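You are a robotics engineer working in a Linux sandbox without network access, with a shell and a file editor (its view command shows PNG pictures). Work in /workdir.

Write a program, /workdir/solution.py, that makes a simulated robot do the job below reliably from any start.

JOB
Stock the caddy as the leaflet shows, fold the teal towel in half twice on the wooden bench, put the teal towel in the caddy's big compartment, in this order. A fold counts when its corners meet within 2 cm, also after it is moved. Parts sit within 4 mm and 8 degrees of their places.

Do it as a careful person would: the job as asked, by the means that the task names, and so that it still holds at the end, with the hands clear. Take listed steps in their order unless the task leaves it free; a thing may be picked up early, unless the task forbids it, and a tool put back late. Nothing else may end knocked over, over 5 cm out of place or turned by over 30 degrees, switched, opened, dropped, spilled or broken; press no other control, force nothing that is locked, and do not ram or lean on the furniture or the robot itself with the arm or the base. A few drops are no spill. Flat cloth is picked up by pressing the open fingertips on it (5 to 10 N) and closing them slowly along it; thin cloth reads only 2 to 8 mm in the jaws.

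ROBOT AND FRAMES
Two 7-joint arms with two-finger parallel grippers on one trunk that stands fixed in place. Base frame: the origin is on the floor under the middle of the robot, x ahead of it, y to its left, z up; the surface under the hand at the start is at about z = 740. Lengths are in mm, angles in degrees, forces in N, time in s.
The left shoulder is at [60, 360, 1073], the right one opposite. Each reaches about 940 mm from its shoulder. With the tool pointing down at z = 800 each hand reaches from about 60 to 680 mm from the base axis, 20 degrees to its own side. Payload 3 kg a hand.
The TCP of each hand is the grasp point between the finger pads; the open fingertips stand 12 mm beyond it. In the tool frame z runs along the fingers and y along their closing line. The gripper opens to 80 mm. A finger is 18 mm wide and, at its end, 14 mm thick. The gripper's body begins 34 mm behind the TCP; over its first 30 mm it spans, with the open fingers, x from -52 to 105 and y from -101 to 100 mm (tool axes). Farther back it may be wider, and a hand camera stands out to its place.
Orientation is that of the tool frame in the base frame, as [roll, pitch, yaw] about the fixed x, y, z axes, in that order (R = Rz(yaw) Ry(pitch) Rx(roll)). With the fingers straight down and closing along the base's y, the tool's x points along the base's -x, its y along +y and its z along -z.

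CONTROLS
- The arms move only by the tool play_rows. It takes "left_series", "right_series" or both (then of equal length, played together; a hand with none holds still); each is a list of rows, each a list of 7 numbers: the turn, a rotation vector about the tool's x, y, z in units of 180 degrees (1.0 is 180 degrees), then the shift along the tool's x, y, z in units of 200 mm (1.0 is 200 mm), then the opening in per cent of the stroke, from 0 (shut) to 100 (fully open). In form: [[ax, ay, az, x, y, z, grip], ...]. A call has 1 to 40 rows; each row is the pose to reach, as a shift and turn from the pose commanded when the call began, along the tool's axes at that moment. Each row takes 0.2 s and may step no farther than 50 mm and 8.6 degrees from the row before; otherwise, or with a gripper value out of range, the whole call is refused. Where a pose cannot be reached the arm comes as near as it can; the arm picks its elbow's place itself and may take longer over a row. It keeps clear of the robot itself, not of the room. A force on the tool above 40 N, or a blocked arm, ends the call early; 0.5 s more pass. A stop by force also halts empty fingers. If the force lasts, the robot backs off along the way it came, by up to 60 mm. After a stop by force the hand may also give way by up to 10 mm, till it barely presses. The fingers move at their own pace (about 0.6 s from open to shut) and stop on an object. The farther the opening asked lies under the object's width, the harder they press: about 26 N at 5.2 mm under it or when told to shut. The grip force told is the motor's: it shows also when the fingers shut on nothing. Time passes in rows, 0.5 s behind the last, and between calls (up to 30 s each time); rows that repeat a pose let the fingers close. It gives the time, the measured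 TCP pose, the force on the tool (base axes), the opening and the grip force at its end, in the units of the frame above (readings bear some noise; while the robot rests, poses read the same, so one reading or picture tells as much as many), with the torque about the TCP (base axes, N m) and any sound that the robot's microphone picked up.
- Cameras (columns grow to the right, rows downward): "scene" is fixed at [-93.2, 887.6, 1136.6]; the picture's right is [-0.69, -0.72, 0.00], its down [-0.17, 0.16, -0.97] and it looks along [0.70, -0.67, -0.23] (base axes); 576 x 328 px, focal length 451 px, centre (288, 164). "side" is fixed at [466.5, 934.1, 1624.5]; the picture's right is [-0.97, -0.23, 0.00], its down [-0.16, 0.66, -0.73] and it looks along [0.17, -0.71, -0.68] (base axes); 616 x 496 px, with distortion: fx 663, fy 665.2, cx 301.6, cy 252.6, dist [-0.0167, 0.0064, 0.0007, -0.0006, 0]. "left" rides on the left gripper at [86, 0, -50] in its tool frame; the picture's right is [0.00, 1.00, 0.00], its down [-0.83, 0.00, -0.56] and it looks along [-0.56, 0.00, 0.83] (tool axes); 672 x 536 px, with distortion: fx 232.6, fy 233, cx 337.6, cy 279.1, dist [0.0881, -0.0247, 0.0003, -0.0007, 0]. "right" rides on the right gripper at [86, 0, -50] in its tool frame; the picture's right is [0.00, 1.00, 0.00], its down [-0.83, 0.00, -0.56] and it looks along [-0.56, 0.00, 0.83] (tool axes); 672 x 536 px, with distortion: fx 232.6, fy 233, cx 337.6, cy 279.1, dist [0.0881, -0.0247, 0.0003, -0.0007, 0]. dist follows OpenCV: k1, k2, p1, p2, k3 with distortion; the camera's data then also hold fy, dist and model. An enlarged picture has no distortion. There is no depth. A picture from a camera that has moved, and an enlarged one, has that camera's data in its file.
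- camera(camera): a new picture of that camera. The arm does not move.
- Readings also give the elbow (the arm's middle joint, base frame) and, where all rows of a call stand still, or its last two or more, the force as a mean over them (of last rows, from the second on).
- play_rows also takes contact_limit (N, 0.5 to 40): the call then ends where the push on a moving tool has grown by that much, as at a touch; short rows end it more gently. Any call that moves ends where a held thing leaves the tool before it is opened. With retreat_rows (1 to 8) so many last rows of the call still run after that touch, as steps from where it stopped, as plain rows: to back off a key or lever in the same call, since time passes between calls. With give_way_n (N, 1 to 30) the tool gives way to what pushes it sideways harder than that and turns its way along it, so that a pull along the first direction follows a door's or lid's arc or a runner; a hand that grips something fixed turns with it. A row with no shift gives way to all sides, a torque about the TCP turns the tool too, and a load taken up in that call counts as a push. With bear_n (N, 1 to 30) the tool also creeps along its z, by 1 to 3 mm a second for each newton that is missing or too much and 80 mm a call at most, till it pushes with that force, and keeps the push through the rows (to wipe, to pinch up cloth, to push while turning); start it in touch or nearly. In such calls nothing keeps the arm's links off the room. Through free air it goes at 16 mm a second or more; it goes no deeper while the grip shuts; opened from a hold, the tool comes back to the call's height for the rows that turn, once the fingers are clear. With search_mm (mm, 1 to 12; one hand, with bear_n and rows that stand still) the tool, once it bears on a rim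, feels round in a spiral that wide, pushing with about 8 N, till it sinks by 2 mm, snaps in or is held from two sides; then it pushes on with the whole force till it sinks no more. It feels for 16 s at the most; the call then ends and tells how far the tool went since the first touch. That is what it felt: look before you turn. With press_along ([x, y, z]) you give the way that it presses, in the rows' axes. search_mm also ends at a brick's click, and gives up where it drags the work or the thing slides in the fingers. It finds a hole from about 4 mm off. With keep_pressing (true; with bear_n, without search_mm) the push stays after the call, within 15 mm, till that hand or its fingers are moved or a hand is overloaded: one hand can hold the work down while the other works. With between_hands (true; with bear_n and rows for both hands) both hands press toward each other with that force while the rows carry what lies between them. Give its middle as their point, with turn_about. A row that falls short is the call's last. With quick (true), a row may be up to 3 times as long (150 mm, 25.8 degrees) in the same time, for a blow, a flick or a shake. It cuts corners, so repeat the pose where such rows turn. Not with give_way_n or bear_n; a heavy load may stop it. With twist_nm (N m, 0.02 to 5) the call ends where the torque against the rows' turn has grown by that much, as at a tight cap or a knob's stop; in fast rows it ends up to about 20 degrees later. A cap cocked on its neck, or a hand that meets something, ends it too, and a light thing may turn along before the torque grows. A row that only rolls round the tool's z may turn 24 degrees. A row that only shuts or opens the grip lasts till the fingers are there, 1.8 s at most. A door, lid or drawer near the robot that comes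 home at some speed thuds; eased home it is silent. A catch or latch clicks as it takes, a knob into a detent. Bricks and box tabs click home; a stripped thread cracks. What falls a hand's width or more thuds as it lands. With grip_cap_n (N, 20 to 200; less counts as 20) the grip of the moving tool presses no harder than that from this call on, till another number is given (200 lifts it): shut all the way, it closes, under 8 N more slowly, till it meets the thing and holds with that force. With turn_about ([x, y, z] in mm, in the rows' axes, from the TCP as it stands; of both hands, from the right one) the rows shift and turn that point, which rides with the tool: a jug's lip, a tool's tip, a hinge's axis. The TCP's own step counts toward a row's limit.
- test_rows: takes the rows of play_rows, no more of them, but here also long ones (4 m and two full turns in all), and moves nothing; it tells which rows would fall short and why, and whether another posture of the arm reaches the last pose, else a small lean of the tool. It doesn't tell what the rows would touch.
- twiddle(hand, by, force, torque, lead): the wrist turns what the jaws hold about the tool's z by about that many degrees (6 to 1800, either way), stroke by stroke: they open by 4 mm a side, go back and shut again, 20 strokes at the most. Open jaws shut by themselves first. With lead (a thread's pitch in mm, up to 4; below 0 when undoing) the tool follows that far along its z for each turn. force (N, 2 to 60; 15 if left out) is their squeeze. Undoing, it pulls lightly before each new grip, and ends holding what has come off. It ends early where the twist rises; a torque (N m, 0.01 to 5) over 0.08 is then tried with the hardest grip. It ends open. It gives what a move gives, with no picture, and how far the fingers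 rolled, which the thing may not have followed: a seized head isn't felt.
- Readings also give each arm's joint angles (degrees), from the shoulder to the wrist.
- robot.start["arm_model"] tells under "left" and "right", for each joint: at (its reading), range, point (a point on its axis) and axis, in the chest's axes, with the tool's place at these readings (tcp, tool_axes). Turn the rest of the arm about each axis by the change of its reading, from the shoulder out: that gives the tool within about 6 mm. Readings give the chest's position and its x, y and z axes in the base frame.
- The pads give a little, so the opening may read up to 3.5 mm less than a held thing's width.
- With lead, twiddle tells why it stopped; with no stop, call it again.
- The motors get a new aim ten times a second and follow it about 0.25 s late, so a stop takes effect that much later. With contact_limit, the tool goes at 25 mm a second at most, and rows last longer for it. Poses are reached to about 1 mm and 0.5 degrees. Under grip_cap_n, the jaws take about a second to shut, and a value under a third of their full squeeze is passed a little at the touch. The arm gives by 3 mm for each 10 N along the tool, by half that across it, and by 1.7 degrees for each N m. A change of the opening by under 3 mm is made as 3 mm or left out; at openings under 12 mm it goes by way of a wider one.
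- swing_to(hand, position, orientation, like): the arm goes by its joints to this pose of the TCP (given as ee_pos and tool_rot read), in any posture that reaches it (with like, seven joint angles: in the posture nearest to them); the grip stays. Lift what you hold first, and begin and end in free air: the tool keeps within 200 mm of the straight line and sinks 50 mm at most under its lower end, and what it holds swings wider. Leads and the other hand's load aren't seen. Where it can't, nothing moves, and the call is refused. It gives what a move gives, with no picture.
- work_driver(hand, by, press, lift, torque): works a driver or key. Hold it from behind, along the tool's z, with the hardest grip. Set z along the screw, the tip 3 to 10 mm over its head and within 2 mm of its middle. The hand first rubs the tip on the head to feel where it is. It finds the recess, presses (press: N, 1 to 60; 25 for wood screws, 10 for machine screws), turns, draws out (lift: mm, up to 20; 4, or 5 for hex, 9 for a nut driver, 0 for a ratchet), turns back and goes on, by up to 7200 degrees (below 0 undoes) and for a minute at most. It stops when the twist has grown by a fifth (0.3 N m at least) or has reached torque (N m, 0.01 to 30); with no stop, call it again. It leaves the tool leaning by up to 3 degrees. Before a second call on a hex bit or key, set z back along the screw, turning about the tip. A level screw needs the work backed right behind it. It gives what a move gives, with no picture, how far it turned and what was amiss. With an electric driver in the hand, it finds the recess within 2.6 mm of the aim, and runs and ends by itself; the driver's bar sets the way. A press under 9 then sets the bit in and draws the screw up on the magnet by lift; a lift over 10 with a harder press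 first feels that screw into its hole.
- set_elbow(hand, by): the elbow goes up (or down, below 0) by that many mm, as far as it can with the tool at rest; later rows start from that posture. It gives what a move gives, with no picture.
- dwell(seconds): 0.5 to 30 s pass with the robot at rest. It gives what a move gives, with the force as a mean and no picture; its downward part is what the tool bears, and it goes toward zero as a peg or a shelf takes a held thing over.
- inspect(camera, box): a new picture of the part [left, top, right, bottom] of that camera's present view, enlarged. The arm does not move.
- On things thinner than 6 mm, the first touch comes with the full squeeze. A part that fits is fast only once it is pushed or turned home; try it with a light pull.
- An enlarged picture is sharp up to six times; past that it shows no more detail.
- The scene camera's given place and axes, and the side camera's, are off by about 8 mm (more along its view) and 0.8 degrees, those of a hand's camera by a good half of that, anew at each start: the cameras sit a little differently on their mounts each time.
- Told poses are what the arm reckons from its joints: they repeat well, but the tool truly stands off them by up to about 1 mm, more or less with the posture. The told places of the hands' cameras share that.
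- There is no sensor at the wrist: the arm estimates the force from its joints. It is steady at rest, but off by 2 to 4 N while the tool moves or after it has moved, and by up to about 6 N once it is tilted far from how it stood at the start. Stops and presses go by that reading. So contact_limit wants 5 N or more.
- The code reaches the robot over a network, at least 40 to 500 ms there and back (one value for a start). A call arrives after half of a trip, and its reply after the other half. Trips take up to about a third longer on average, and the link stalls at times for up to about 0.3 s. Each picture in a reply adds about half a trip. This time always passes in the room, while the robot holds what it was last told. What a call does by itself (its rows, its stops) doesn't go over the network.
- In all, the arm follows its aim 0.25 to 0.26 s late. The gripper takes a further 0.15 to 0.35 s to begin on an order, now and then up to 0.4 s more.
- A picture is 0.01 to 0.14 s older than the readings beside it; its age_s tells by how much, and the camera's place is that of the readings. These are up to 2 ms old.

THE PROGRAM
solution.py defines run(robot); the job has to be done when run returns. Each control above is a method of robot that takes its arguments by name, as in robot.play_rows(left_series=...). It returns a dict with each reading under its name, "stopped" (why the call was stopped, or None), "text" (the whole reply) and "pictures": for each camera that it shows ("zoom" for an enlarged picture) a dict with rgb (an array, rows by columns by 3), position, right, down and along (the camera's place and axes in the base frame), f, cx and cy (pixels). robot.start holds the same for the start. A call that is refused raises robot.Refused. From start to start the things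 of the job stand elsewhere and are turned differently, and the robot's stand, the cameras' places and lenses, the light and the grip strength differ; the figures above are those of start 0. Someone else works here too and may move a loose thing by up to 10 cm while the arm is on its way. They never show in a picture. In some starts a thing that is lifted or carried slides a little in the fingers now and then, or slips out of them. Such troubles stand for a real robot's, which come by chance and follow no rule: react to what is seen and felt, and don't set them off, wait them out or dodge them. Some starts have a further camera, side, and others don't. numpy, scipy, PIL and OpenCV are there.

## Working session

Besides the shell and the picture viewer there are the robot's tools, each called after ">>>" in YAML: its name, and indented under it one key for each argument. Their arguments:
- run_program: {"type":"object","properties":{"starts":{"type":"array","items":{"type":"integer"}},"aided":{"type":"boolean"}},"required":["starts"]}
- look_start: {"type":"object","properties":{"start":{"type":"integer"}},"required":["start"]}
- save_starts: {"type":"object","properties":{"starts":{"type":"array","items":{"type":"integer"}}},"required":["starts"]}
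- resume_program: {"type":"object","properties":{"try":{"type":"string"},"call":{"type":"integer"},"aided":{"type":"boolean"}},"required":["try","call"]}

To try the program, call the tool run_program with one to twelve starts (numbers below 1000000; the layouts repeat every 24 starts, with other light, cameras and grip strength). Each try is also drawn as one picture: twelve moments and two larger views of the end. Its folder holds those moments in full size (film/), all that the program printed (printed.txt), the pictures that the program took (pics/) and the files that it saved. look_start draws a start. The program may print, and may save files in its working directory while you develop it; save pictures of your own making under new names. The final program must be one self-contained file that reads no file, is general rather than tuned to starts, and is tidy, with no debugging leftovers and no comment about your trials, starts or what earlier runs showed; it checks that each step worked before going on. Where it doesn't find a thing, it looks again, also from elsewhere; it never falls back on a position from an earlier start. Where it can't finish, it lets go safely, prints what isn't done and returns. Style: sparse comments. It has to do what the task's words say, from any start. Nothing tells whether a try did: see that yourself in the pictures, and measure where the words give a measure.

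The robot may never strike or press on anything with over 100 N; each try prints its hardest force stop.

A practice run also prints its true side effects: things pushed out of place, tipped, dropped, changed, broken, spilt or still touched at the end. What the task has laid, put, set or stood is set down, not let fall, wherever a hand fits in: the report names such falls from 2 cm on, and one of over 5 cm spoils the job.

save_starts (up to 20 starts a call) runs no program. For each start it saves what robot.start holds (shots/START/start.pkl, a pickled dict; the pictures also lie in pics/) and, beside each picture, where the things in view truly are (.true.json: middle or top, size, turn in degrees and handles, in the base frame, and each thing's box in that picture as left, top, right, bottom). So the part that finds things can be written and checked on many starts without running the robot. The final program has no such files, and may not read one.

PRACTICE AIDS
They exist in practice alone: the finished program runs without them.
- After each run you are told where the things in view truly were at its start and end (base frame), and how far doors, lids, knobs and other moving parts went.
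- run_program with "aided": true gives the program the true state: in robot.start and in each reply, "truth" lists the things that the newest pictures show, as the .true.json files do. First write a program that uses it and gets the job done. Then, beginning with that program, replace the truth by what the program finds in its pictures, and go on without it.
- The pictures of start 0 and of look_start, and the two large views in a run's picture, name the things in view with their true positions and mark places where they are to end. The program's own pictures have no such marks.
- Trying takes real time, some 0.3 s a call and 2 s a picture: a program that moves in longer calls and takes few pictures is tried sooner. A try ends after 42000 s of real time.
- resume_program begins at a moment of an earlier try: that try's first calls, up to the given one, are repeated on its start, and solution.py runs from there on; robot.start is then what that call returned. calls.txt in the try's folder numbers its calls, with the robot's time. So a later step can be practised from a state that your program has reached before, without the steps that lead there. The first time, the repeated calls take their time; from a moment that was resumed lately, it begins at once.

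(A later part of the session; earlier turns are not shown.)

View /workdir/pics/m_side0.jpg

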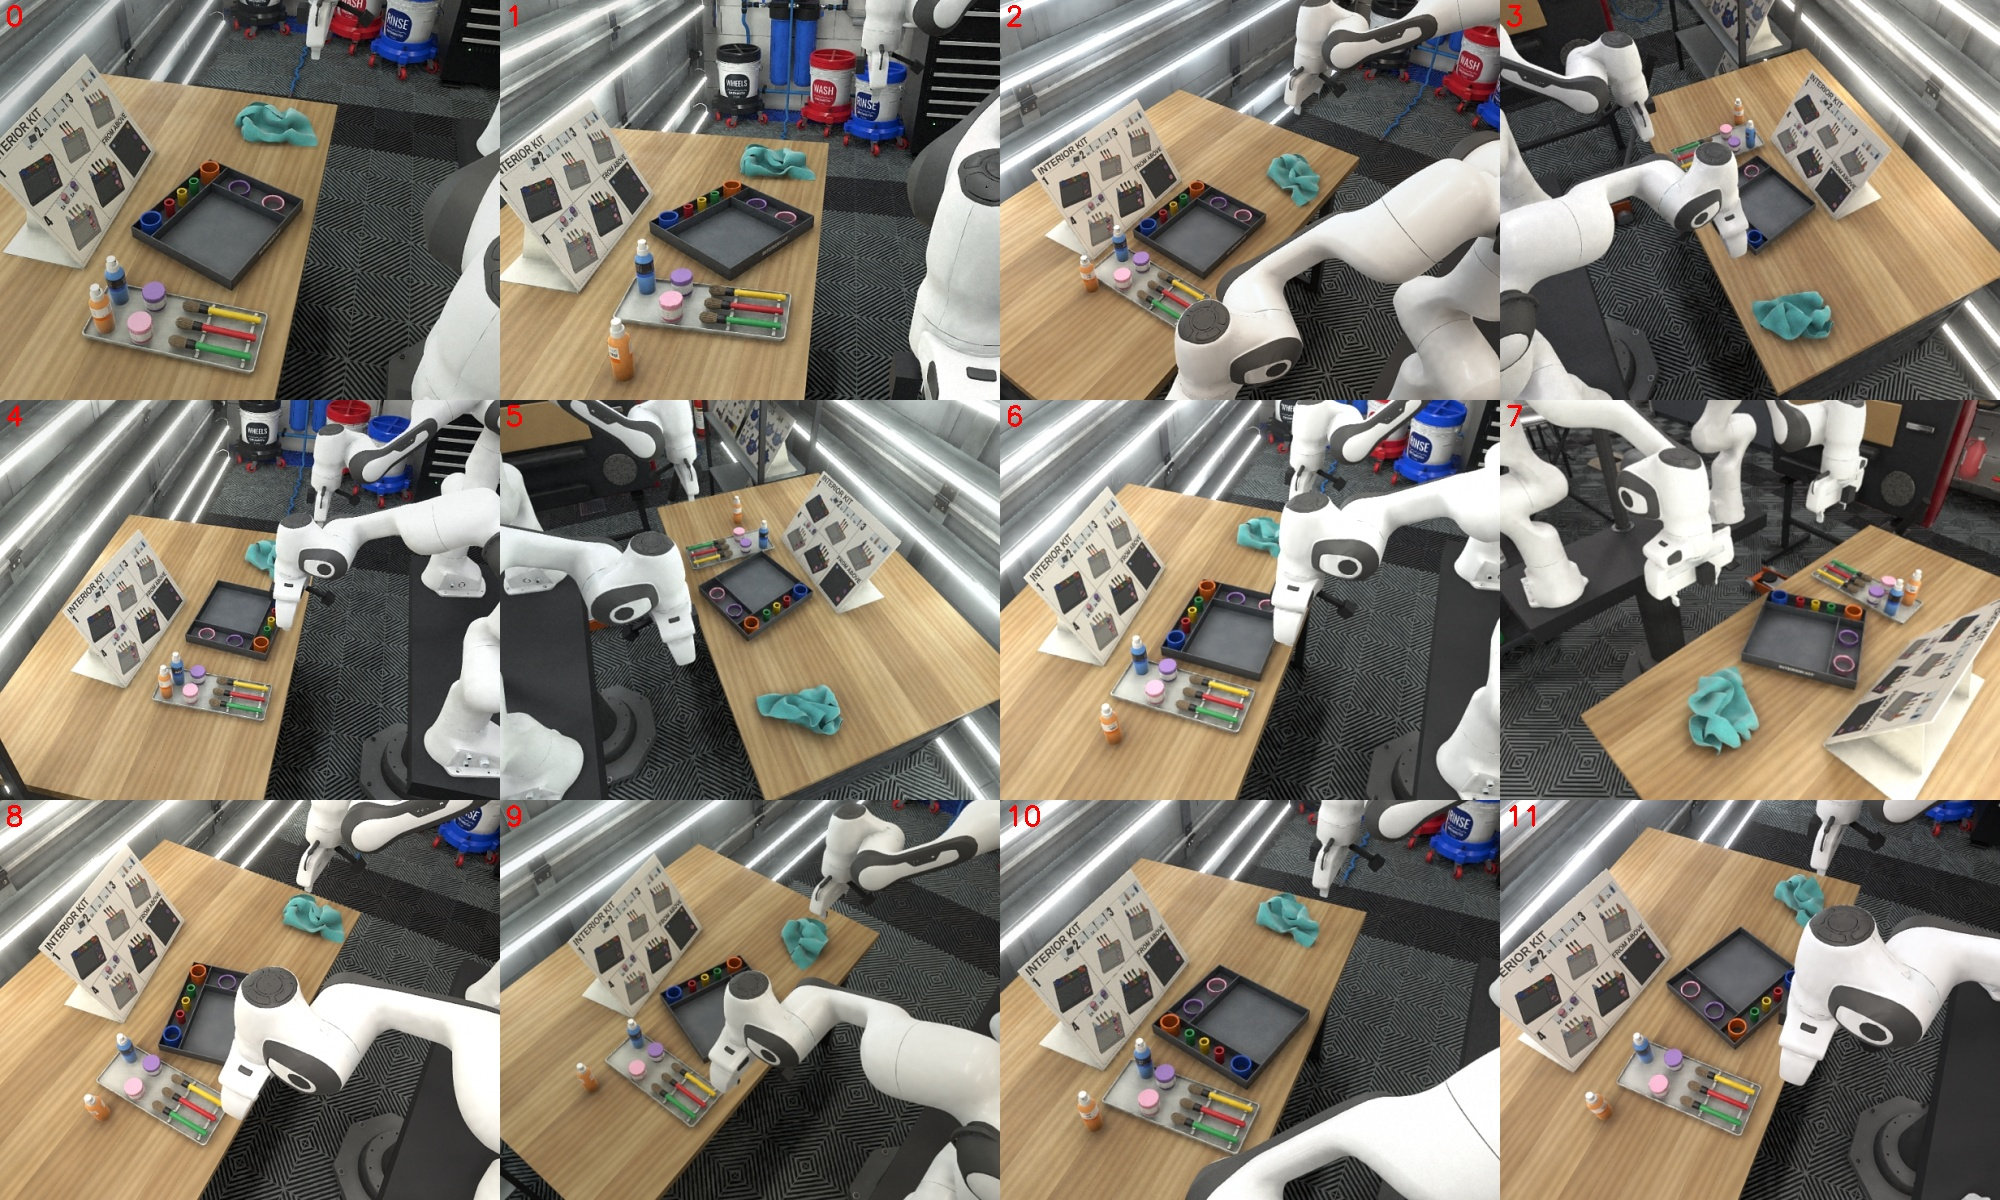

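View /workdir/pics/m_right0.jpg

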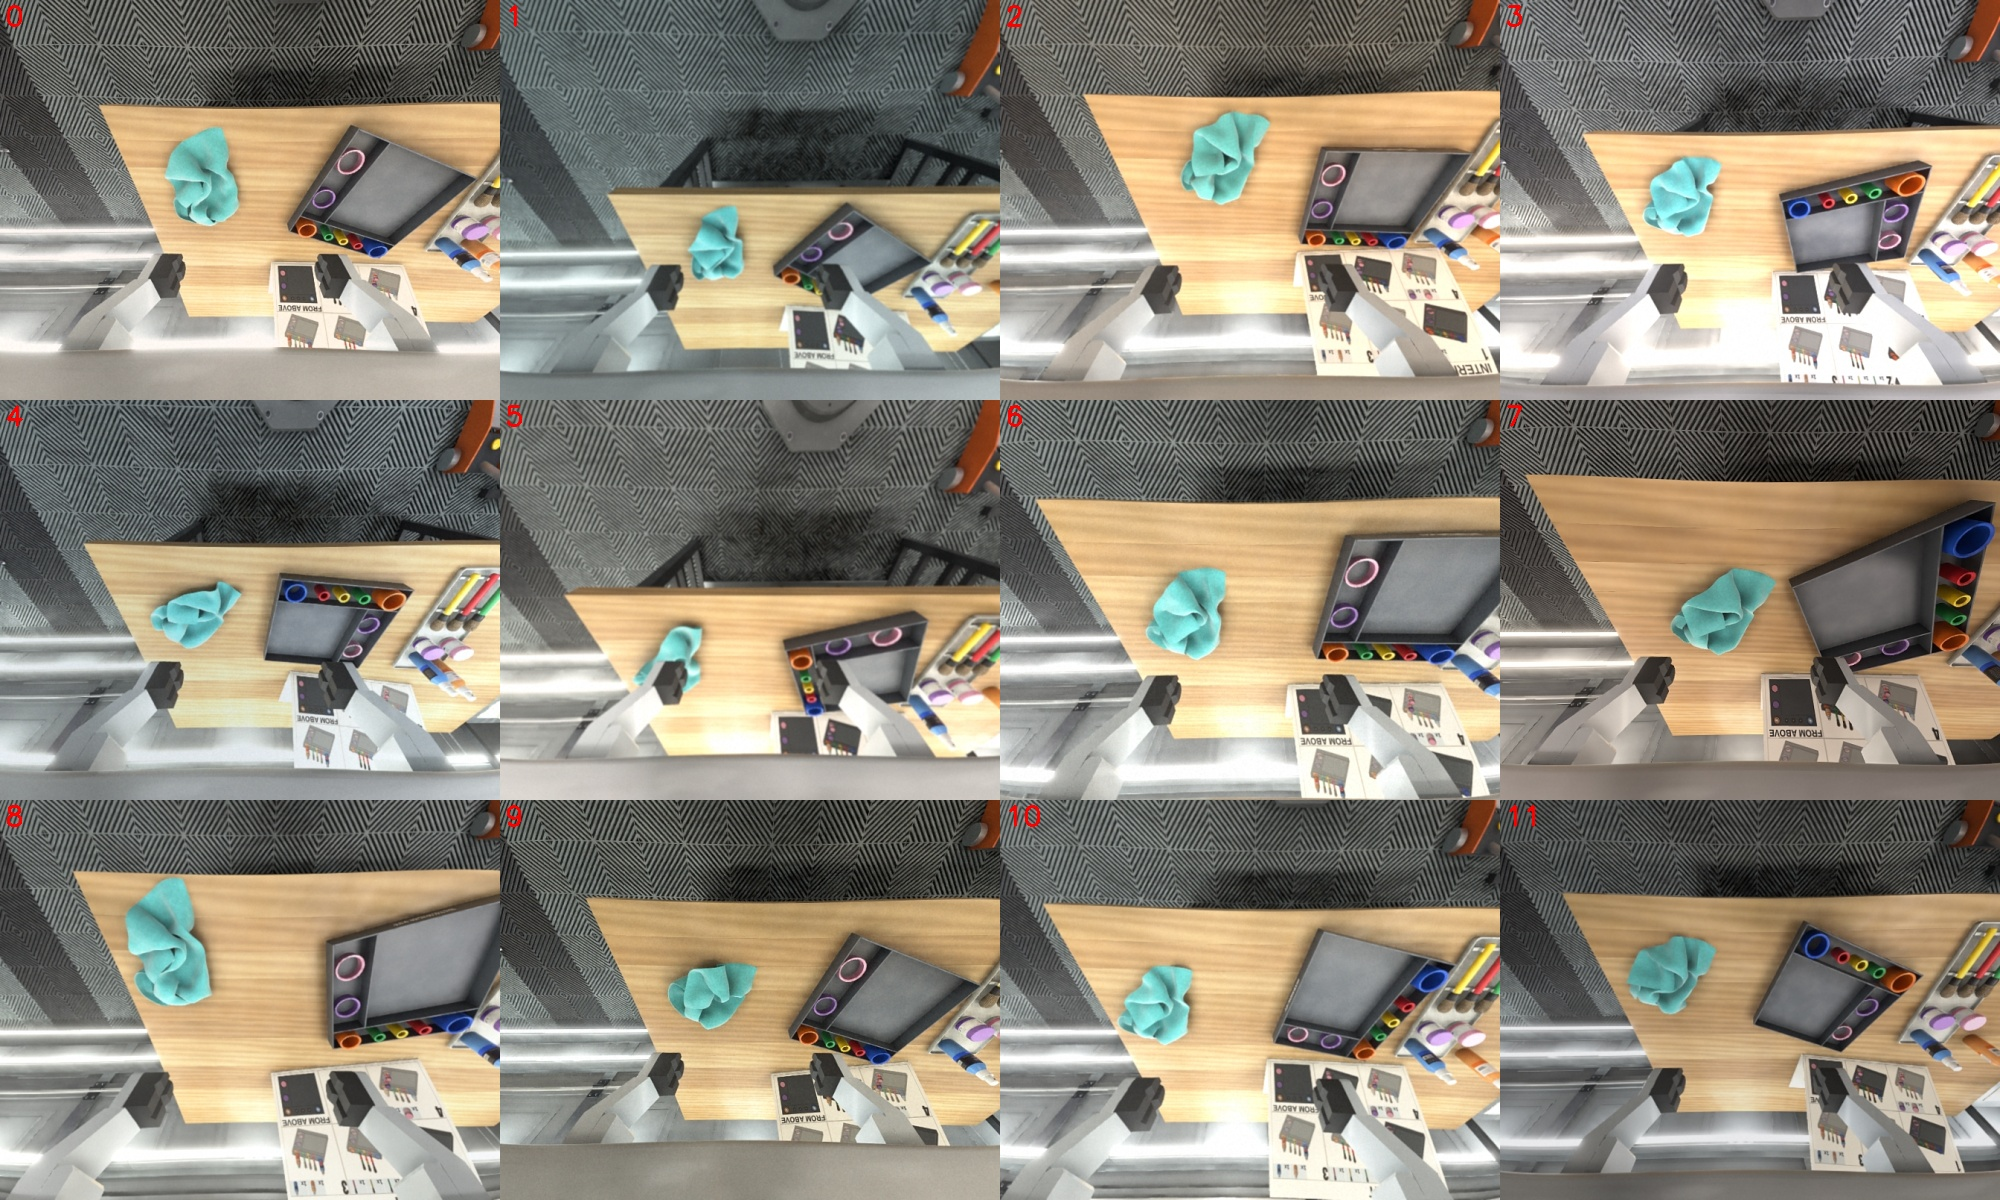

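```bash
cd /workdir; cat > base.py <<'E'
import numpy as np, cv2, pickle
from scipy.spatial.transform import Rotation as Rot, Slerp

def rpy(a): return Rot.from_euler('xyz', a, degrees=True).as_matrix()
def Rz(a): return Rot.from_euler('z', a, degrees=True).as_matrix()
def Ry(a): return Rot.from_euler('y', a, degrees=True).as_matrix()
def Rx(a): return Rot.from_euler('x', a, degrees=True).as_matrix()
DOWN = np.diag([-1.0, 1.0, -1.0])

class Bot:
    def __init__(s, robot):
        s.r = robot; s.last = robot.start
        s.p = {h: np.array(s.last[h+'_ee_pos'], float) for h in ('left','right')}
        s.R = {h: rpy(s.last[h+'_tool_rot']) for h in ('left','right')}
        s.g = {h: 100.0 for h in ('left','right')}
    def meas(s,h): return np.array(s.last[h+'_ee_pos'], float), rpy(s.last[h+'_tool_rot'])
    def rows(s,h,poses):
        p0,R0=s.p[h],s.R[h]
        return [[*(Rot.from_matrix(R0.T@R).as_rotvec()/np.pi), *(R0.T@(p-p0)/200), float(g)] for p,R,g in poses]
    def line(s,h,p=None,R=None,g=None,step=40,astep=8,n=None):
        p0,R0=s.p[h],s.R[h]
        p=p0 if p is None else np.array(p,float); R=R0 if R is None else R; g=s.g[h] if g is None else g
        rv=Rot.from_matrix(R0.T@R).as_rotvec()
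        if n is None: n=max(1,int(np.ceil(max(np.linalg.norm(p-p0)/step,np.degrees(np.linalg.norm(rv))/astep))))
        return [(p0+(p-p0)*k/n, R0@Rot.from_rotvec(rv*k/n).as_matrix(), g) for k in range(1,n+1)]
    def play(s,paths,**kw):
        n=max(len(v) for v in paths.values())
        paths={h:v+[v[-1]]*(n-len(v)) for h,v in paths.items()}
        for i in range(0,n,40):
            a={h+'_series':[[float(x) for x in r] for r in s.rows(h,v[i:i+40])] for h,v in paths.items()}
            s.last=s.r.play_rows(**a,**kw)
            for h,v in paths.items():
                s.p[h],s.R[h],s.g[h]=v[i:i+40][-1]
                if s.last['stopped'] or kw.get('bear_n'): s.p[h],s.R[h]=s.meas(h)
            if s.last['stopped']:
                print('STOP',s.last['stopped']); break
        return s.last
    def go(s,h,p=None,R=None,g=None,step=40,astep=8,n=None,**kw):
        r=s.play({h:s.line(h,p,R,g,step,astep,n)},**kw)
        pm,Rm=s.meas(h)
        print('go',h,np.round(s.p[h],1),'err',np.round(pm-s.p[h],1),round(np.degrees(Rot.from_matrix(Rm.T@s.R[h]).magnitude()),1),'J',r[h+'_joint angles'],'w',r[h+'_width'],'F',r[h+'_ft_force'],'t',r['t'])
        return r
E
cat > mk.sh <<'E'
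#!/bin/bash
cat base.py $1 > solution.py
E
chmod +x mk.sh
cat > p1.py <<'E'
def run(robot):
    b=Bot(robot)
    r=b.go('right',[750,50,1000],Ry(-40)@DOWN)
    print(r['text']); print(r.keys(), list(r['pictures']))
    r=robot.camera(camera='right'); print(r['text'])
    for box in ([200,100,480,330],):
        r=robot.inspect(camera='right',box=box); print(r['text'],{k:(v if k!='rgb' else v.shape) for k,v in r['pictures']['zoom'].items()})
    b.go('right',[780,80,1000],Rz(180*0)@Ry(-15)@DOWN)
    robot.camera(camera='right')
    robot.inspect(camera='side',box=[0,60,200,340])
    b.go('right',[760,94,930],Ry(20)@DOWN)
    robot.camera(camera='right')
    b.go('right',[650,-300,1000],Ry(20)@DOWN)
    robot.camera(camera='right')
    b.go('left',[750,385,950],Ry(20)@DOWN)
    robot.camera(camera='left')
    robot.inspect(camera='side',box=[90,300,340,480])
    robot.inspect(camera='side',box=[150,190,380,370])
E
./mk.sh p1.py
```

```text
(no output)
```

>>> run_program:
  starts: [0]
  aided: true

```text
start 0: the program ran to its end; ended at 14 s after 14 calls; force stops 0; side effects: none; picture: runs/003_start0/film.png
truly, at the start (base frame, mm): grey caddy middle [726.0, 94.0, 762.0], turned -110.0 degrees; green brush middle [652.0, 425.0, 758.0], turned -90.0 degrees; red brush middle [652.0, 385.0, 758.0], turned -90.0 degrees; yellow brush middle [652.0, 345.0, 758.0], turned -90.0 degrees; orange bottle middle [858.0, 419.0, 805.0], turned -90.0 degrees; blue bottle middle [858.0, 351.0, 805.0], turned -90.0 degrees; purple jar middle [784.0, 349.0, 768.0], turned -90.0 degrees; pink jar middle [784.0, 421.0, 768.0], turned -90.0 degrees; teal towel middle [691.0, -304.0, 759.0], its own corners [[695.0, -267.0, 742.0], [781.0, -342.0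, 741.0], [719.0, -344.0, 783.0], [552.0, -250.0, 741.0]], 34% lying open; wooden bench top [930.0, 150.0, 740.0], turned -90.0 degrees; caddy's big compartment top [712.0, 136.0, 744.0], turned -110.0 degrees
truly, at the end (base frame, mm): grey caddy middle [726.0, 94.0, 762.0], turned -110.0 degrees; green brush middle [652.0, 425.0, 758.0], turned -90.0 degrees; red brush middle [652.0, 385.0, 758.0], turned -90.0 degrees; yellow brush middle [652.0, 345.0, 758.0], turned -90.0 degrees; orange bottle middle [858.0, 419.0, 805.0], turned -90.0 degrees; blue bottle middle [858.0, 351.0, 805.0], turned -90.0 degrees; purple jar middle [784.0, 349.0, 768.0], turned -90.0 degrees; pink jar middle [784.0, 421.0, 768.0], turned -90.0 degrees; teal towel middle [691.0, -304.0, 759.0], its own corners [[695.0, -267.0, 742.0], [781.0, -342.0, 741.0], [719.0, -344.0, 783.0], [552.0, -250.0, 741.0]], 34% lying open; wooden bench top [930.0, 150.0, 740.0], turned -90.0 degrees; caddy's big compartment top [712.0, 136.0, 744.0], turned -110.0 degrees; white drying tray middle [730.0, 385.0, 749.0], turned -90.0 degrees; caddy leaflet middle [1059.0, 86.0, 873.0], turned -90.0 degrees
go right [ 750.   50. 1000.] err [ 0.1 -0.7  0.2] 0.2 J [35.5, 37.2, -4.6, 86.1, -40.1, 27.9, 63.8] w 79.9 F [1.1, 1.8, -1.0] t 3.0
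t: 3.0
left_ee_pos: [338.0, 675.0, 1075.6]
left_tool_rot: [-180.0, 0.0, 179.9]
left_ft_force: [2.7, -0.1, -1.5]
left_ft_torque: [0.12, 0.2, -0.08]
left_width: 79.9
left_grasp_force: 0.0
left_joint angles: [-48.2, -22.3, -0.4, 141.4, -0.1, 61.0, -48.5]
left_elbow: [30.0, 328.0, 1397.0]
right_ee_pos: [750.1, 49.3, 1000.2]
right_tool_rot: [-179.9, 39.8, 180.0]
right_ft_force: [1.1, 1.8, -1.0]
right_ft_torque: [-0.21, 0.13, 0.1]
right_width: 79.9
right_grasp_force: 0.2
right_joint angles: [35.5, 37.2, -4.6, 86.1, -40.1, 27.9, 63.8]
right_elbow: [273.1, -217.0, 1275.0]
right joints allow a turn about the tool's z of: [110.0, -280.0]
chest position: [-0.0, 0.2, 1073.1]
chest axes: [[1.0, 0.0, 0.0], [0.0, 1.0, 0.0], [0.0, 0.0, 1.0]]
dict_keys(['stopped', 'text', 't', 'left_ee_pos', 'left_tool_rot', 'left_ft_force', 'left_ft_torque', 'left_width', 'left_grasp_force', 'left_joint angles', 'left_elbow', 'right_ee_pos', 'right_tool_rot', 'right_ft_force', 'right_ft_torque', 'right_width', 'right_grasp_force', 'right_joint angles', 'right_elbow', "right joints allow a turn about the tool's z of", 'chest position', 'chest axes', 'truth', 'pictures']) []
taken
2.42 times; it has an f, cx and cy of its own {'position': array([652.3,  50.5, 984.2]), 'right': array([ 1.1e-03,  1.0e+00, -6.0e-04]), 'down': array([2.750e-01, 4.000e-04, 9.614e-01]), 'along': array([ 0.9614, -0.0012, -0.275 ]), 'f': 562.0, 'cx': 330.1, 'cy': 415.2, 'age_s': 0.114, 'rgb': (538, 672, 3)}
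go right [ 780.   80. 1000.] err [-0.1 -1.4 -0.7] 0.3 J [30.9, 66.9, 8.0, 26.8, -16.2, 74.1, 35.8] w 79.9 F [0.2, 0.0, 0.5] t 5.2
go right [760.  94. 930.] err [ 19.1 -14.1  70.1] 35.2 J [31.0, 66.7, 8.1, 27.1, -16.3, 74.0, 36.0] w 79.9 F [1.3, 0.4, 0.1] t 7.0
go right [ 650. -300. 1000.] err [ -1.3 -14.6  -6.5] 35.4 J [-2.9, 6.5, 7.4, 127.7, -3.5, 30.5, 6.9] w 79.9 F [1.0, 0.2, 0.9] t 10.3
go left [750. 385. 950.] err [ 0.3 -0.2 -0.4] 0.2 J [-13.9, 49.3, 20.1, 61.7, -14.2, 91.3, 4.6] w 79.9 F [2.6, -0.9, -0.3] t 13.8
```

```bash
cd /workdir; ls -R runs/003_start0; cat runs/003_start0/calls.txt | cut -c1-400
```

```text
runs/003_start0:
calls.txt
film
film.png
pics
printed.txt
solution.py

runs/003_start0/film:
00_0s.png
01_0s.png
02_5s.png
03_5s.png
04_5s.png
05_5s.png
06_10s.png
07_10s.png
08_10s.png
09_10s.png
10_14s.png
11_14s.png

runs/003_start0/pics:
000_left.json
000_left.png
000_right.json
000_right.png
000_scene.json
000_scene.png
000_side.json
000_side.png
002_right.json
002_right.png
003_zoom.json
003_zoom.png
006_right.json
006_right.png
007_zoom.json
007_zoom.png
009_right.json
009_right.png
012_right.json
012_right.png
014_left.json
014_left.png
015_zoom.json
015_zoom.png
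016_zoom.json
016_zoom.png
1 3.0 s play_rows
2 3.0 s camera
3 3.3 s inspect
4 5.2 s play_rows
5 5.2 s camera
6 5.4 s inspect
7 7.0 s play_rows
8 7.0 s camera
9 10.3 s play_rows
10 10.4 s camera
11 13.8 s play_rows
12 13.9 s camera
13 14.0 s inspect
14 14.1 s inspect
```

View /workdir/runs/003_start0/film.png

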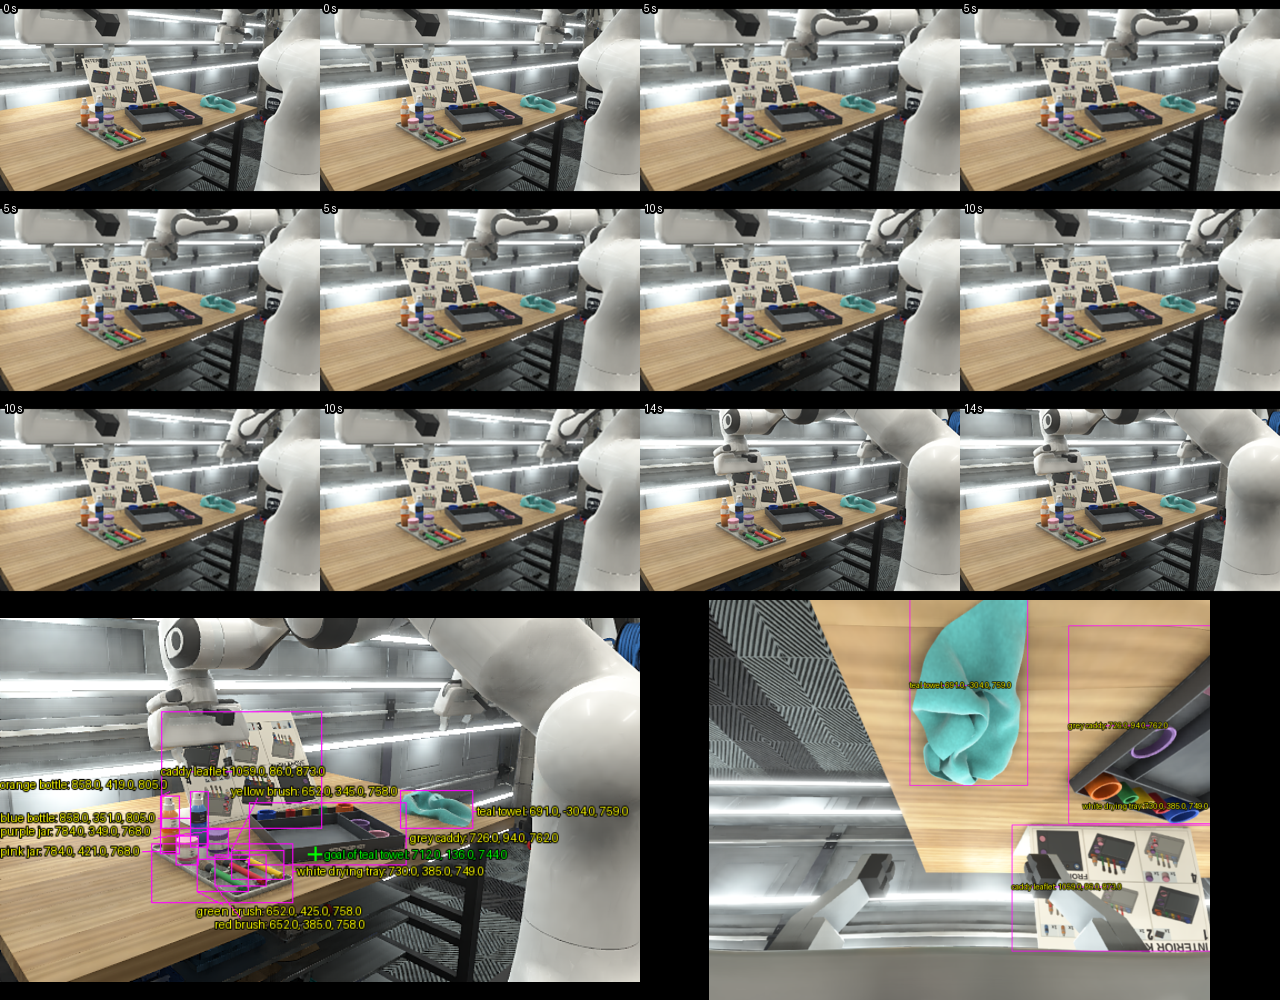

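```bash
cd /workdir; python3 -c "
import cv2,numpy as np
P='runs/003_start0/pics/'
a=cv2.rotate(cv2.imread(P+'003_zoom.png'),cv2.ROTATE_180);b=cv2.rotate(cv2.imread(P+'006_right.png'),cv2.ROTATE_180)
cv2.imwrite('pics/a.png',np.hstack([cv2.resize(x,(1000,800),interpolation=cv2.INTER_CUBIC) for x in (a,b)]))
ims=[cv2.resize(cv2.imread(P+n),(672,536)) for n in ('014_left.png','015_zoom.png','016_zoom.png','007_zoom.png')]
cv2.imwrite('pics/b.png',np.vstack([np.hstack(ims[:2]),np.hstack(ims[2:])]))
"
```

```text
(no output)
```

View /workdir/pics/a.png

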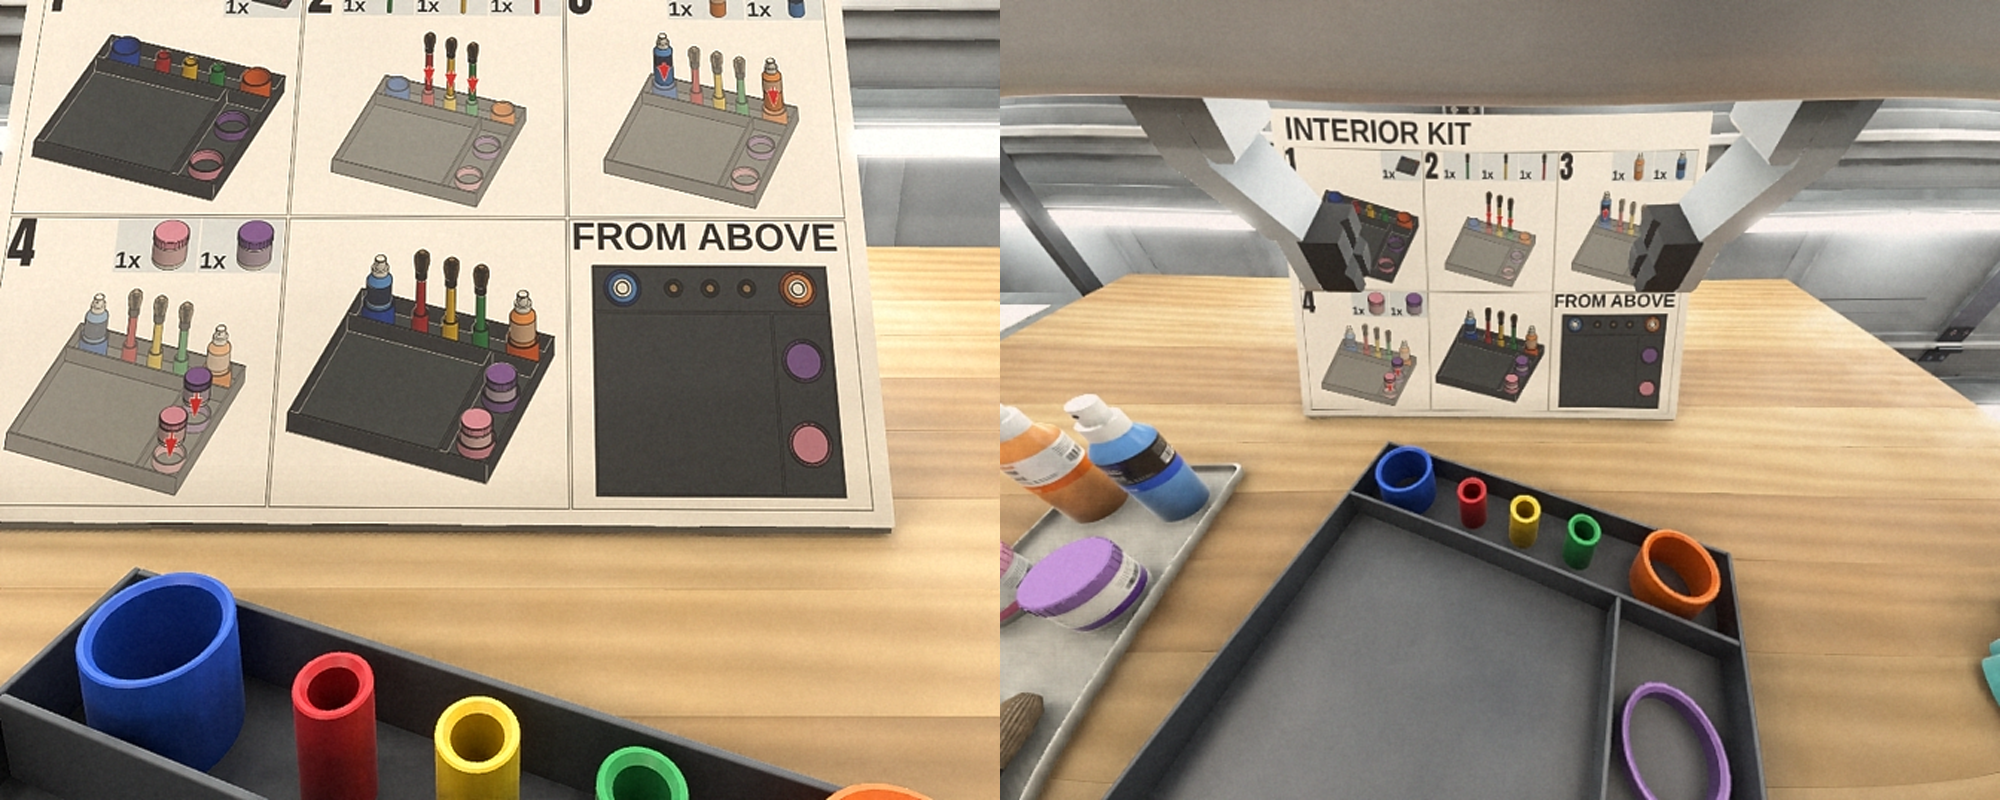

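View /workdir/pics/b.png

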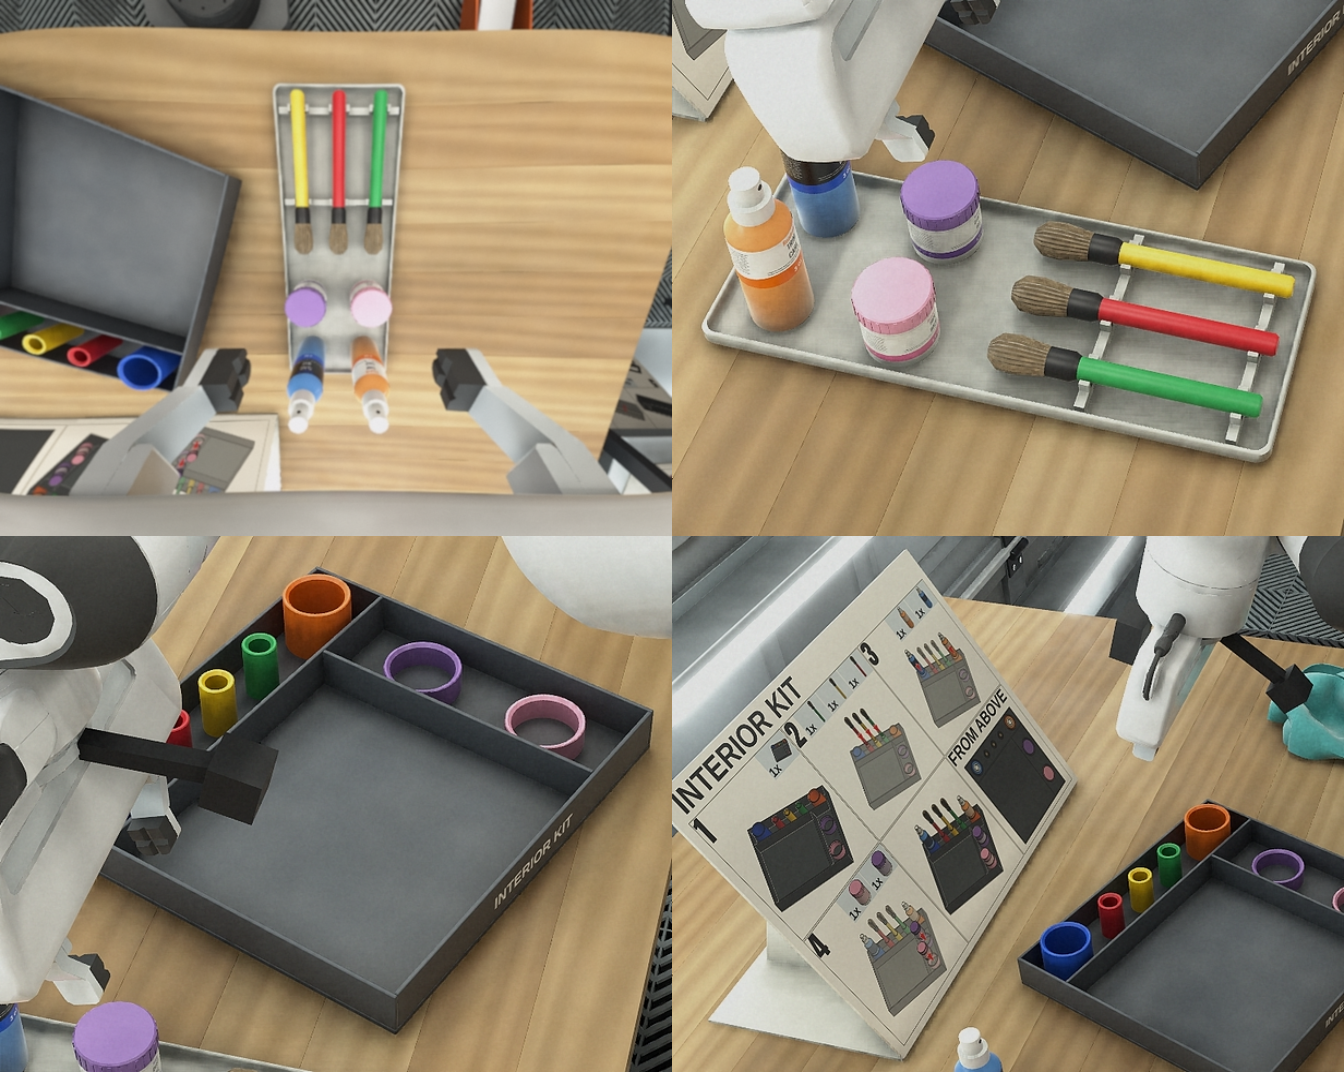

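```bash
cd /workdir; cat >> base.py <<'E'
    def truth(s,name='teal towel',cam='side'):
        r=s.r.camera(camera=cam)
        for t in r['truth']:
            if t['name']==name:
                print('TRUTH',{k:v for k,v in t.items() if k not in('box','name')}); return t
E
cat > p2.py <<'E'
def run(robot):
    b=Bot(robot)
    t=b.truth(); c=np.array(t['own_corners'][3]); m=np.array(t['centre'])
    b.go('right',[680,-300,900],Ry(25)@DOWN)
    robot.camera(camera='right')
    u=m-c; u[2]=0; u/=np.linalg.norm(u)
    p=c+u*25
    yaw=np.degrees(np.arctan2(u[1],u[0]))
    R=Rz(yaw)@DOWN
    b.go('right',[p[0],p[1],790],R,g=50)
    robot.camera(camera='right')
    b.go('right',[p[0],p[1],758])
    r=b.play({'right':b.line('right',n=6)},bear_n=7); print(r['text'])
    r=b.play({'right':[(b.p['right'],b.R['right'],g) for g in np.linspace(50,0,10)]},bear_n=7); print(r['text'])
    robot.camera(camera='right')
    b.go('right',[p[0],p[1],800],step=15)
    robot.camera(camera='right')
    b.go('right',[650,-280,1000],step=25)
    b.truth()
    b.go('right',[620,-250,1230],step=25)
    robot.dwell(seconds=1)
    b.truth()
    robot.camera(camera='right')
    b.go('left',[560,100,1050],Rz(-90)@Ry(-60)@DOWN)
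    robot.camera(camera='left')
    b.truth()
E
./mk.sh p2.py
```

```text
(no output)
```

>>> run_program:
  starts: [0]
  aided: true

```text
start 0: the program ran to its end; ended at 28 s after 20 calls; force stops 0; side effects: kit towel is still touched; picture: runs/004_start0/film.png
truly, at the start (base frame, mm): grey caddy middle [726.0, 94.0, 762.0], turned -110.0 degrees; green brush middle [652.0, 425.0, 758.0], turned -90.0 degrees; red brush middle [652.0, 385.0, 758.0], turned -90.0 degrees; yellow brush middle [652.0, 345.0, 758.0], turned -90.0 degrees; orange bottle middle [858.0, 419.0, 805.0], turned -90.0 degrees; blue bottle middle [858.0, 351.0, 805.0], turned -90.0 degrees; purple jar middle [784.0, 349.0, 768.0], turned -90.0 degrees; pink jar middle [784.0, 421.0, 768.0], turned -90.0 degrees; teal towel middle [691.0, -304.0, 759.0], its own corners [[695.0, -267.0, 742.0], [781.0, -342.0, 741.0], [719.0, -344.0, 783.0], [552.0, -250.0, 741.0]], 34% lying open; wooden bench top [930.0, 150.0, 740.0], turned -90.0 degrees; caddy's big compartment top [712.0, 136.0, 744.0], turned -110.0 degrees
truly, at the end (base frame, mm): grey caddy middle [726.0, 94.0, 762.0], turned -110.0 degrees; green brush middle [652.0, 425.0, 758.0], turned -90.0 degrees; red brush middle [652.0, 385.0, 758.0], turned -90.0 degrees; yellow brush middle [652.0, 345.0, 758.0], turned -90.0 degrees; orange bottle middle [858.0, 419.0, 805.0], turned -90.0 degrees; blue bottle middle [858.0, 351.0, 805.0], turned -90.0 degrees; purple jar middle [784.0, 349.0, 768.0], turned -90.0 degrees; pink jar middle [784.0, 421.0, 768.0], turned -90.0 degrees; teal towel middle [636.0, -260.0, 1050.0], its own corners [[627.0, -236.0, 1001.0], [661.0, -284.0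, 867.0], [644.0, -240.0, 952.0], [616.0, -227.0, 1187.0]], 17% lying open; wooden bench top [930.0, 150.0, 740.0], turned -90.0 degrees; caddy's big compartment top [712.0, 136.0, 744.0], turned -110.0 degrees; white drying tray middle [730.0, 385.0, 749.0], turned -90.0 degrees
0, 129.6, 5.0, 18.6, 28.8]
right_elbow: [290.1, -304.0, 1297.8]
right joints allow a turn about the tool's z of: [130.0, -280.0]
chest position: [-0.1, 0.3, 1073.1]
chest axes: [[1.0, 0.0, 0.0001], [0.0, 1.0, -0.0001], [-0.0001, 0.0001, 1.0]]
t: 15.5
left_ee_pos: [337.8, 675.1, 1075.6]
left_tool_rot: [-180.0, 0.0, 179.9]
left_ft_force: [2.1, -0.2, -1.1]
left_mean force: [2.14, -0.29, -1.07]
left_ft_torque: [0.07, 0.02, -0.01]
left_width: 79.9
left_grasp_force: 0.0
left_joint angles: [-48.2, -22.4, -0.4, 141.4, -0.1, 61.0, -48.5]
left_elbow: [30.0, 328.0, 1397.0]
right_ee_pos: [576.0, -258.8, 754.5]
right_tool_rot: [179.6, 0.0, 158.8]
right_ft_force: [0.9, -0.3, 6.6]
right_mean force: [0.78, -0.29, 6.81]
right_ft_torque: [0.06, 0.22, 0.27]
right_width: 2.2
right_grasp_force: 4.4
right_joint angles: [14.3, 31.8, -2.6, 129.6, 5.2, 18.5, 28.3]
right_elbow: [290.0, -304.9, 1297.9]
right joints allow a turn about the tool's z of: [130.0, -280.0]
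chest position: [-0.1, 0.3, 1073.1]
chest axes: [[1.0, 0.0, 0.0001], [0.0, 1.0, -0.0001], [-0.0001, 0.0001, 1.0]]
go right [ 575.3 -259.1  800. ] err [-0.3  0.2 -2.9] 0.3 J [15.3, 25.2, -3.7, 131.5, 4.3, 23.5, 29.3] w 2.1 F [0.2, -0.6, -0.1] t 17.0
go right [ 650. -280. 1000.] err [-0.1  1.7 -3.4] 0.5 J [13.6, 12.6, -6.0, 113.5, 1.6, 54.2, 28.1] w 2.1 F [0.9, -3.0, -0.6] t 19.5
TRUTH {'centre': [681.0, -301.0, 831.0], 'corners': [[729.0, -367.0, 746.0], [772.0, -285.0, 751.0], [594.0, -256.0, 741.0], [588.0, -327.0, 741.0]], 'top_z': 997.0, 'own_corners': [[662.0, -274.0, 764.0], [768.0, -338.0, 741.0], [594.0, -256.0, 741.0], [646.0, -259.0, 954.0]], 'lies_open': 0.22}
go right [ 620. -250. 1230.] err [-0.7  3.  -3. ] 0.5 J [15.3, 1.9, -4.0, 93.2, 0.0, 84.9, 32.6] w 2.1 F [0.1, -0.1, -0.8] t 22.2
TRUTH {'centre': [636.0, -260.0, 1050.0], 'corners': [[551.0, -311.0, 953.0], [725.0, -261.0, 954.0], [671.0, -185.0, 1001.0], [550.0, -275.0, 959.0]], 'top_z': 1227.0, 'own_corners': [[628.0, -238.0, 1001.0], [663.0, -284.0, 868.0], [644.0, -243.0, 952.0], [616.0, -227.0, 1187.0]], 'lies_open': 0.17}
go left [ 560.  100. 1050.] err [-0.5  0.3  0.4] 0.2 J [6.6, 2.4, 7.3, 128.7, 73.6, 61.0, -122.9] w 79.9 F [3.1, -1.7, 0.8] t 27.9
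TRUTH {'centre': [636.0, -259.0, 1050.0], 'corners': [[550.0, -309.0, 953.0], [724.0, -261.0, 953.0], [671.0, -184.0, 1001.0], [547.0, -291.0, 957.0]], 'top_z': 1227.0, 'own_corners': [[627.0, -236.0, 1001.0], [662.0, -284.0, 867.0], [645.0, -239.0, 952.0], [616.0, -227.0, 1187.0]], 'lies_open': 0.17}
```

```bash
cd /workdir; cat > mont.py <<'E'
import cv2,numpy as np,sys,glob,os
# mont.py out cols width files...
out,cols,w=sys.argv[1],int(sys.argv[2]),int(sys.argv[3])
fs=sys.argv[4:]
ims=[]
h=None
for f in fs:
    im=cv2.imread(f)
    if h is None: h=int(w*im.shape[0]/im.shape[1])
    s=min(w/im.shape[1],h/im.shape[0])
    im=cv2.resize(im,None,fx=s,fy=s,interpolation=cv2.INTER_AREA if s<1 else cv2.INTER_CUBIC)[:h,:w]
    c=np.zeros((h,w,3),np.uint8); c[:im.shape[0],:im.shape[1]]=im
    cv2.putText(c,os.path.basename(f)[:-4],(4,16),0,0.55,(0,0,255),2); ims.append(c)
while len(ims)%cols: ims.append(np.zeros_like(ims[0]))
cv2.imwrite(out,np.vstack([np.hstack(ims[i:i+cols]) for i in range(0,len(ims),cols)]))
E
ls -l --time-style=full-iso runs/004_start0/pics/*.png runs/004_start0/*.txt| cut -c30-; cat runs/004_start0/calls.txt | tr '\n' ';'; python3 mont.py pics/a.jpg 3 600 $(ls runs/004_start0/pics/*.png | grep -v 000_ | grep -v 001_ | tail -9)
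```

```text
50 1970-01-01 00:00:00.000000000 +0000 runs/004_start0/calls.txt
91 1970-01-01 00:00:00.000000000 +0000 runs/004_start0/pics/000_left.png
55 1970-01-01 00:00:00.000000000 +0000 runs/004_start0/pics/000_right.png
35 1970-01-01 00:00:00.000000000 +0000 runs/004_start0/pics/000_scene.png
14 1970-01-01 00:00:00.000000000 +0000 runs/004_start0/pics/000_side.png
91 1970-01-01 00:00:00.000000000 +0000 runs/004_start0/pics/001_side.png
20 1970-01-01 00:00:00.000000000 +0000 runs/004_start0/pics/003_right.png
73 1970-01-01 00:00:00.000000000 +0000 runs/004_start0/pics/005_right.png
04 1970-01-01 00:00:00.000000000 +0000 runs/004_start0/pics/011_right.png
75 1970-01-01 00:00:00.000000000 +0000 runs/004_start0/pics/013_right.png
89 1970-01-01 00:00:00.000000000 +0000 runs/004_start0/pics/015_side.png
75 1970-01-01 00:00:00.000000000 +0000 runs/004_start0/pics/019_side.png
98 1970-01-01 00:00:00.000000000 +0000 runs/004_start0/pics/020_right.png
25 1970-01-01 00:00:00.000000000 +0000 runs/004_start0/pics/023_left.png
55 1970-01-01 00:00:00.000000000 +0000 runs/004_start0/pics/024_side.png
72 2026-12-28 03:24:56.453239588 +0000 runs/004_start0/printed.txt
1 0.1 s camera;2 1.9 s play_rows;3 2.0 s camera;4 4.4 s play_rows;5 4.5 s camera;6 6.1 s play_rows;7 7.9 s play_rows;8 15.5 s play_rows;9 15.5 s camera;10 17.0 s play_rows;11 17.1 s camera;12 19.5 s play_rows;13 19.6 s camera;14 22.2 s play_rows;15 23.8 s dwell;16 23.9 s camera;17 24.0 s camera;18 27.9 s play_rows;19 27.9 s camera;20 28.1 s camera;
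```

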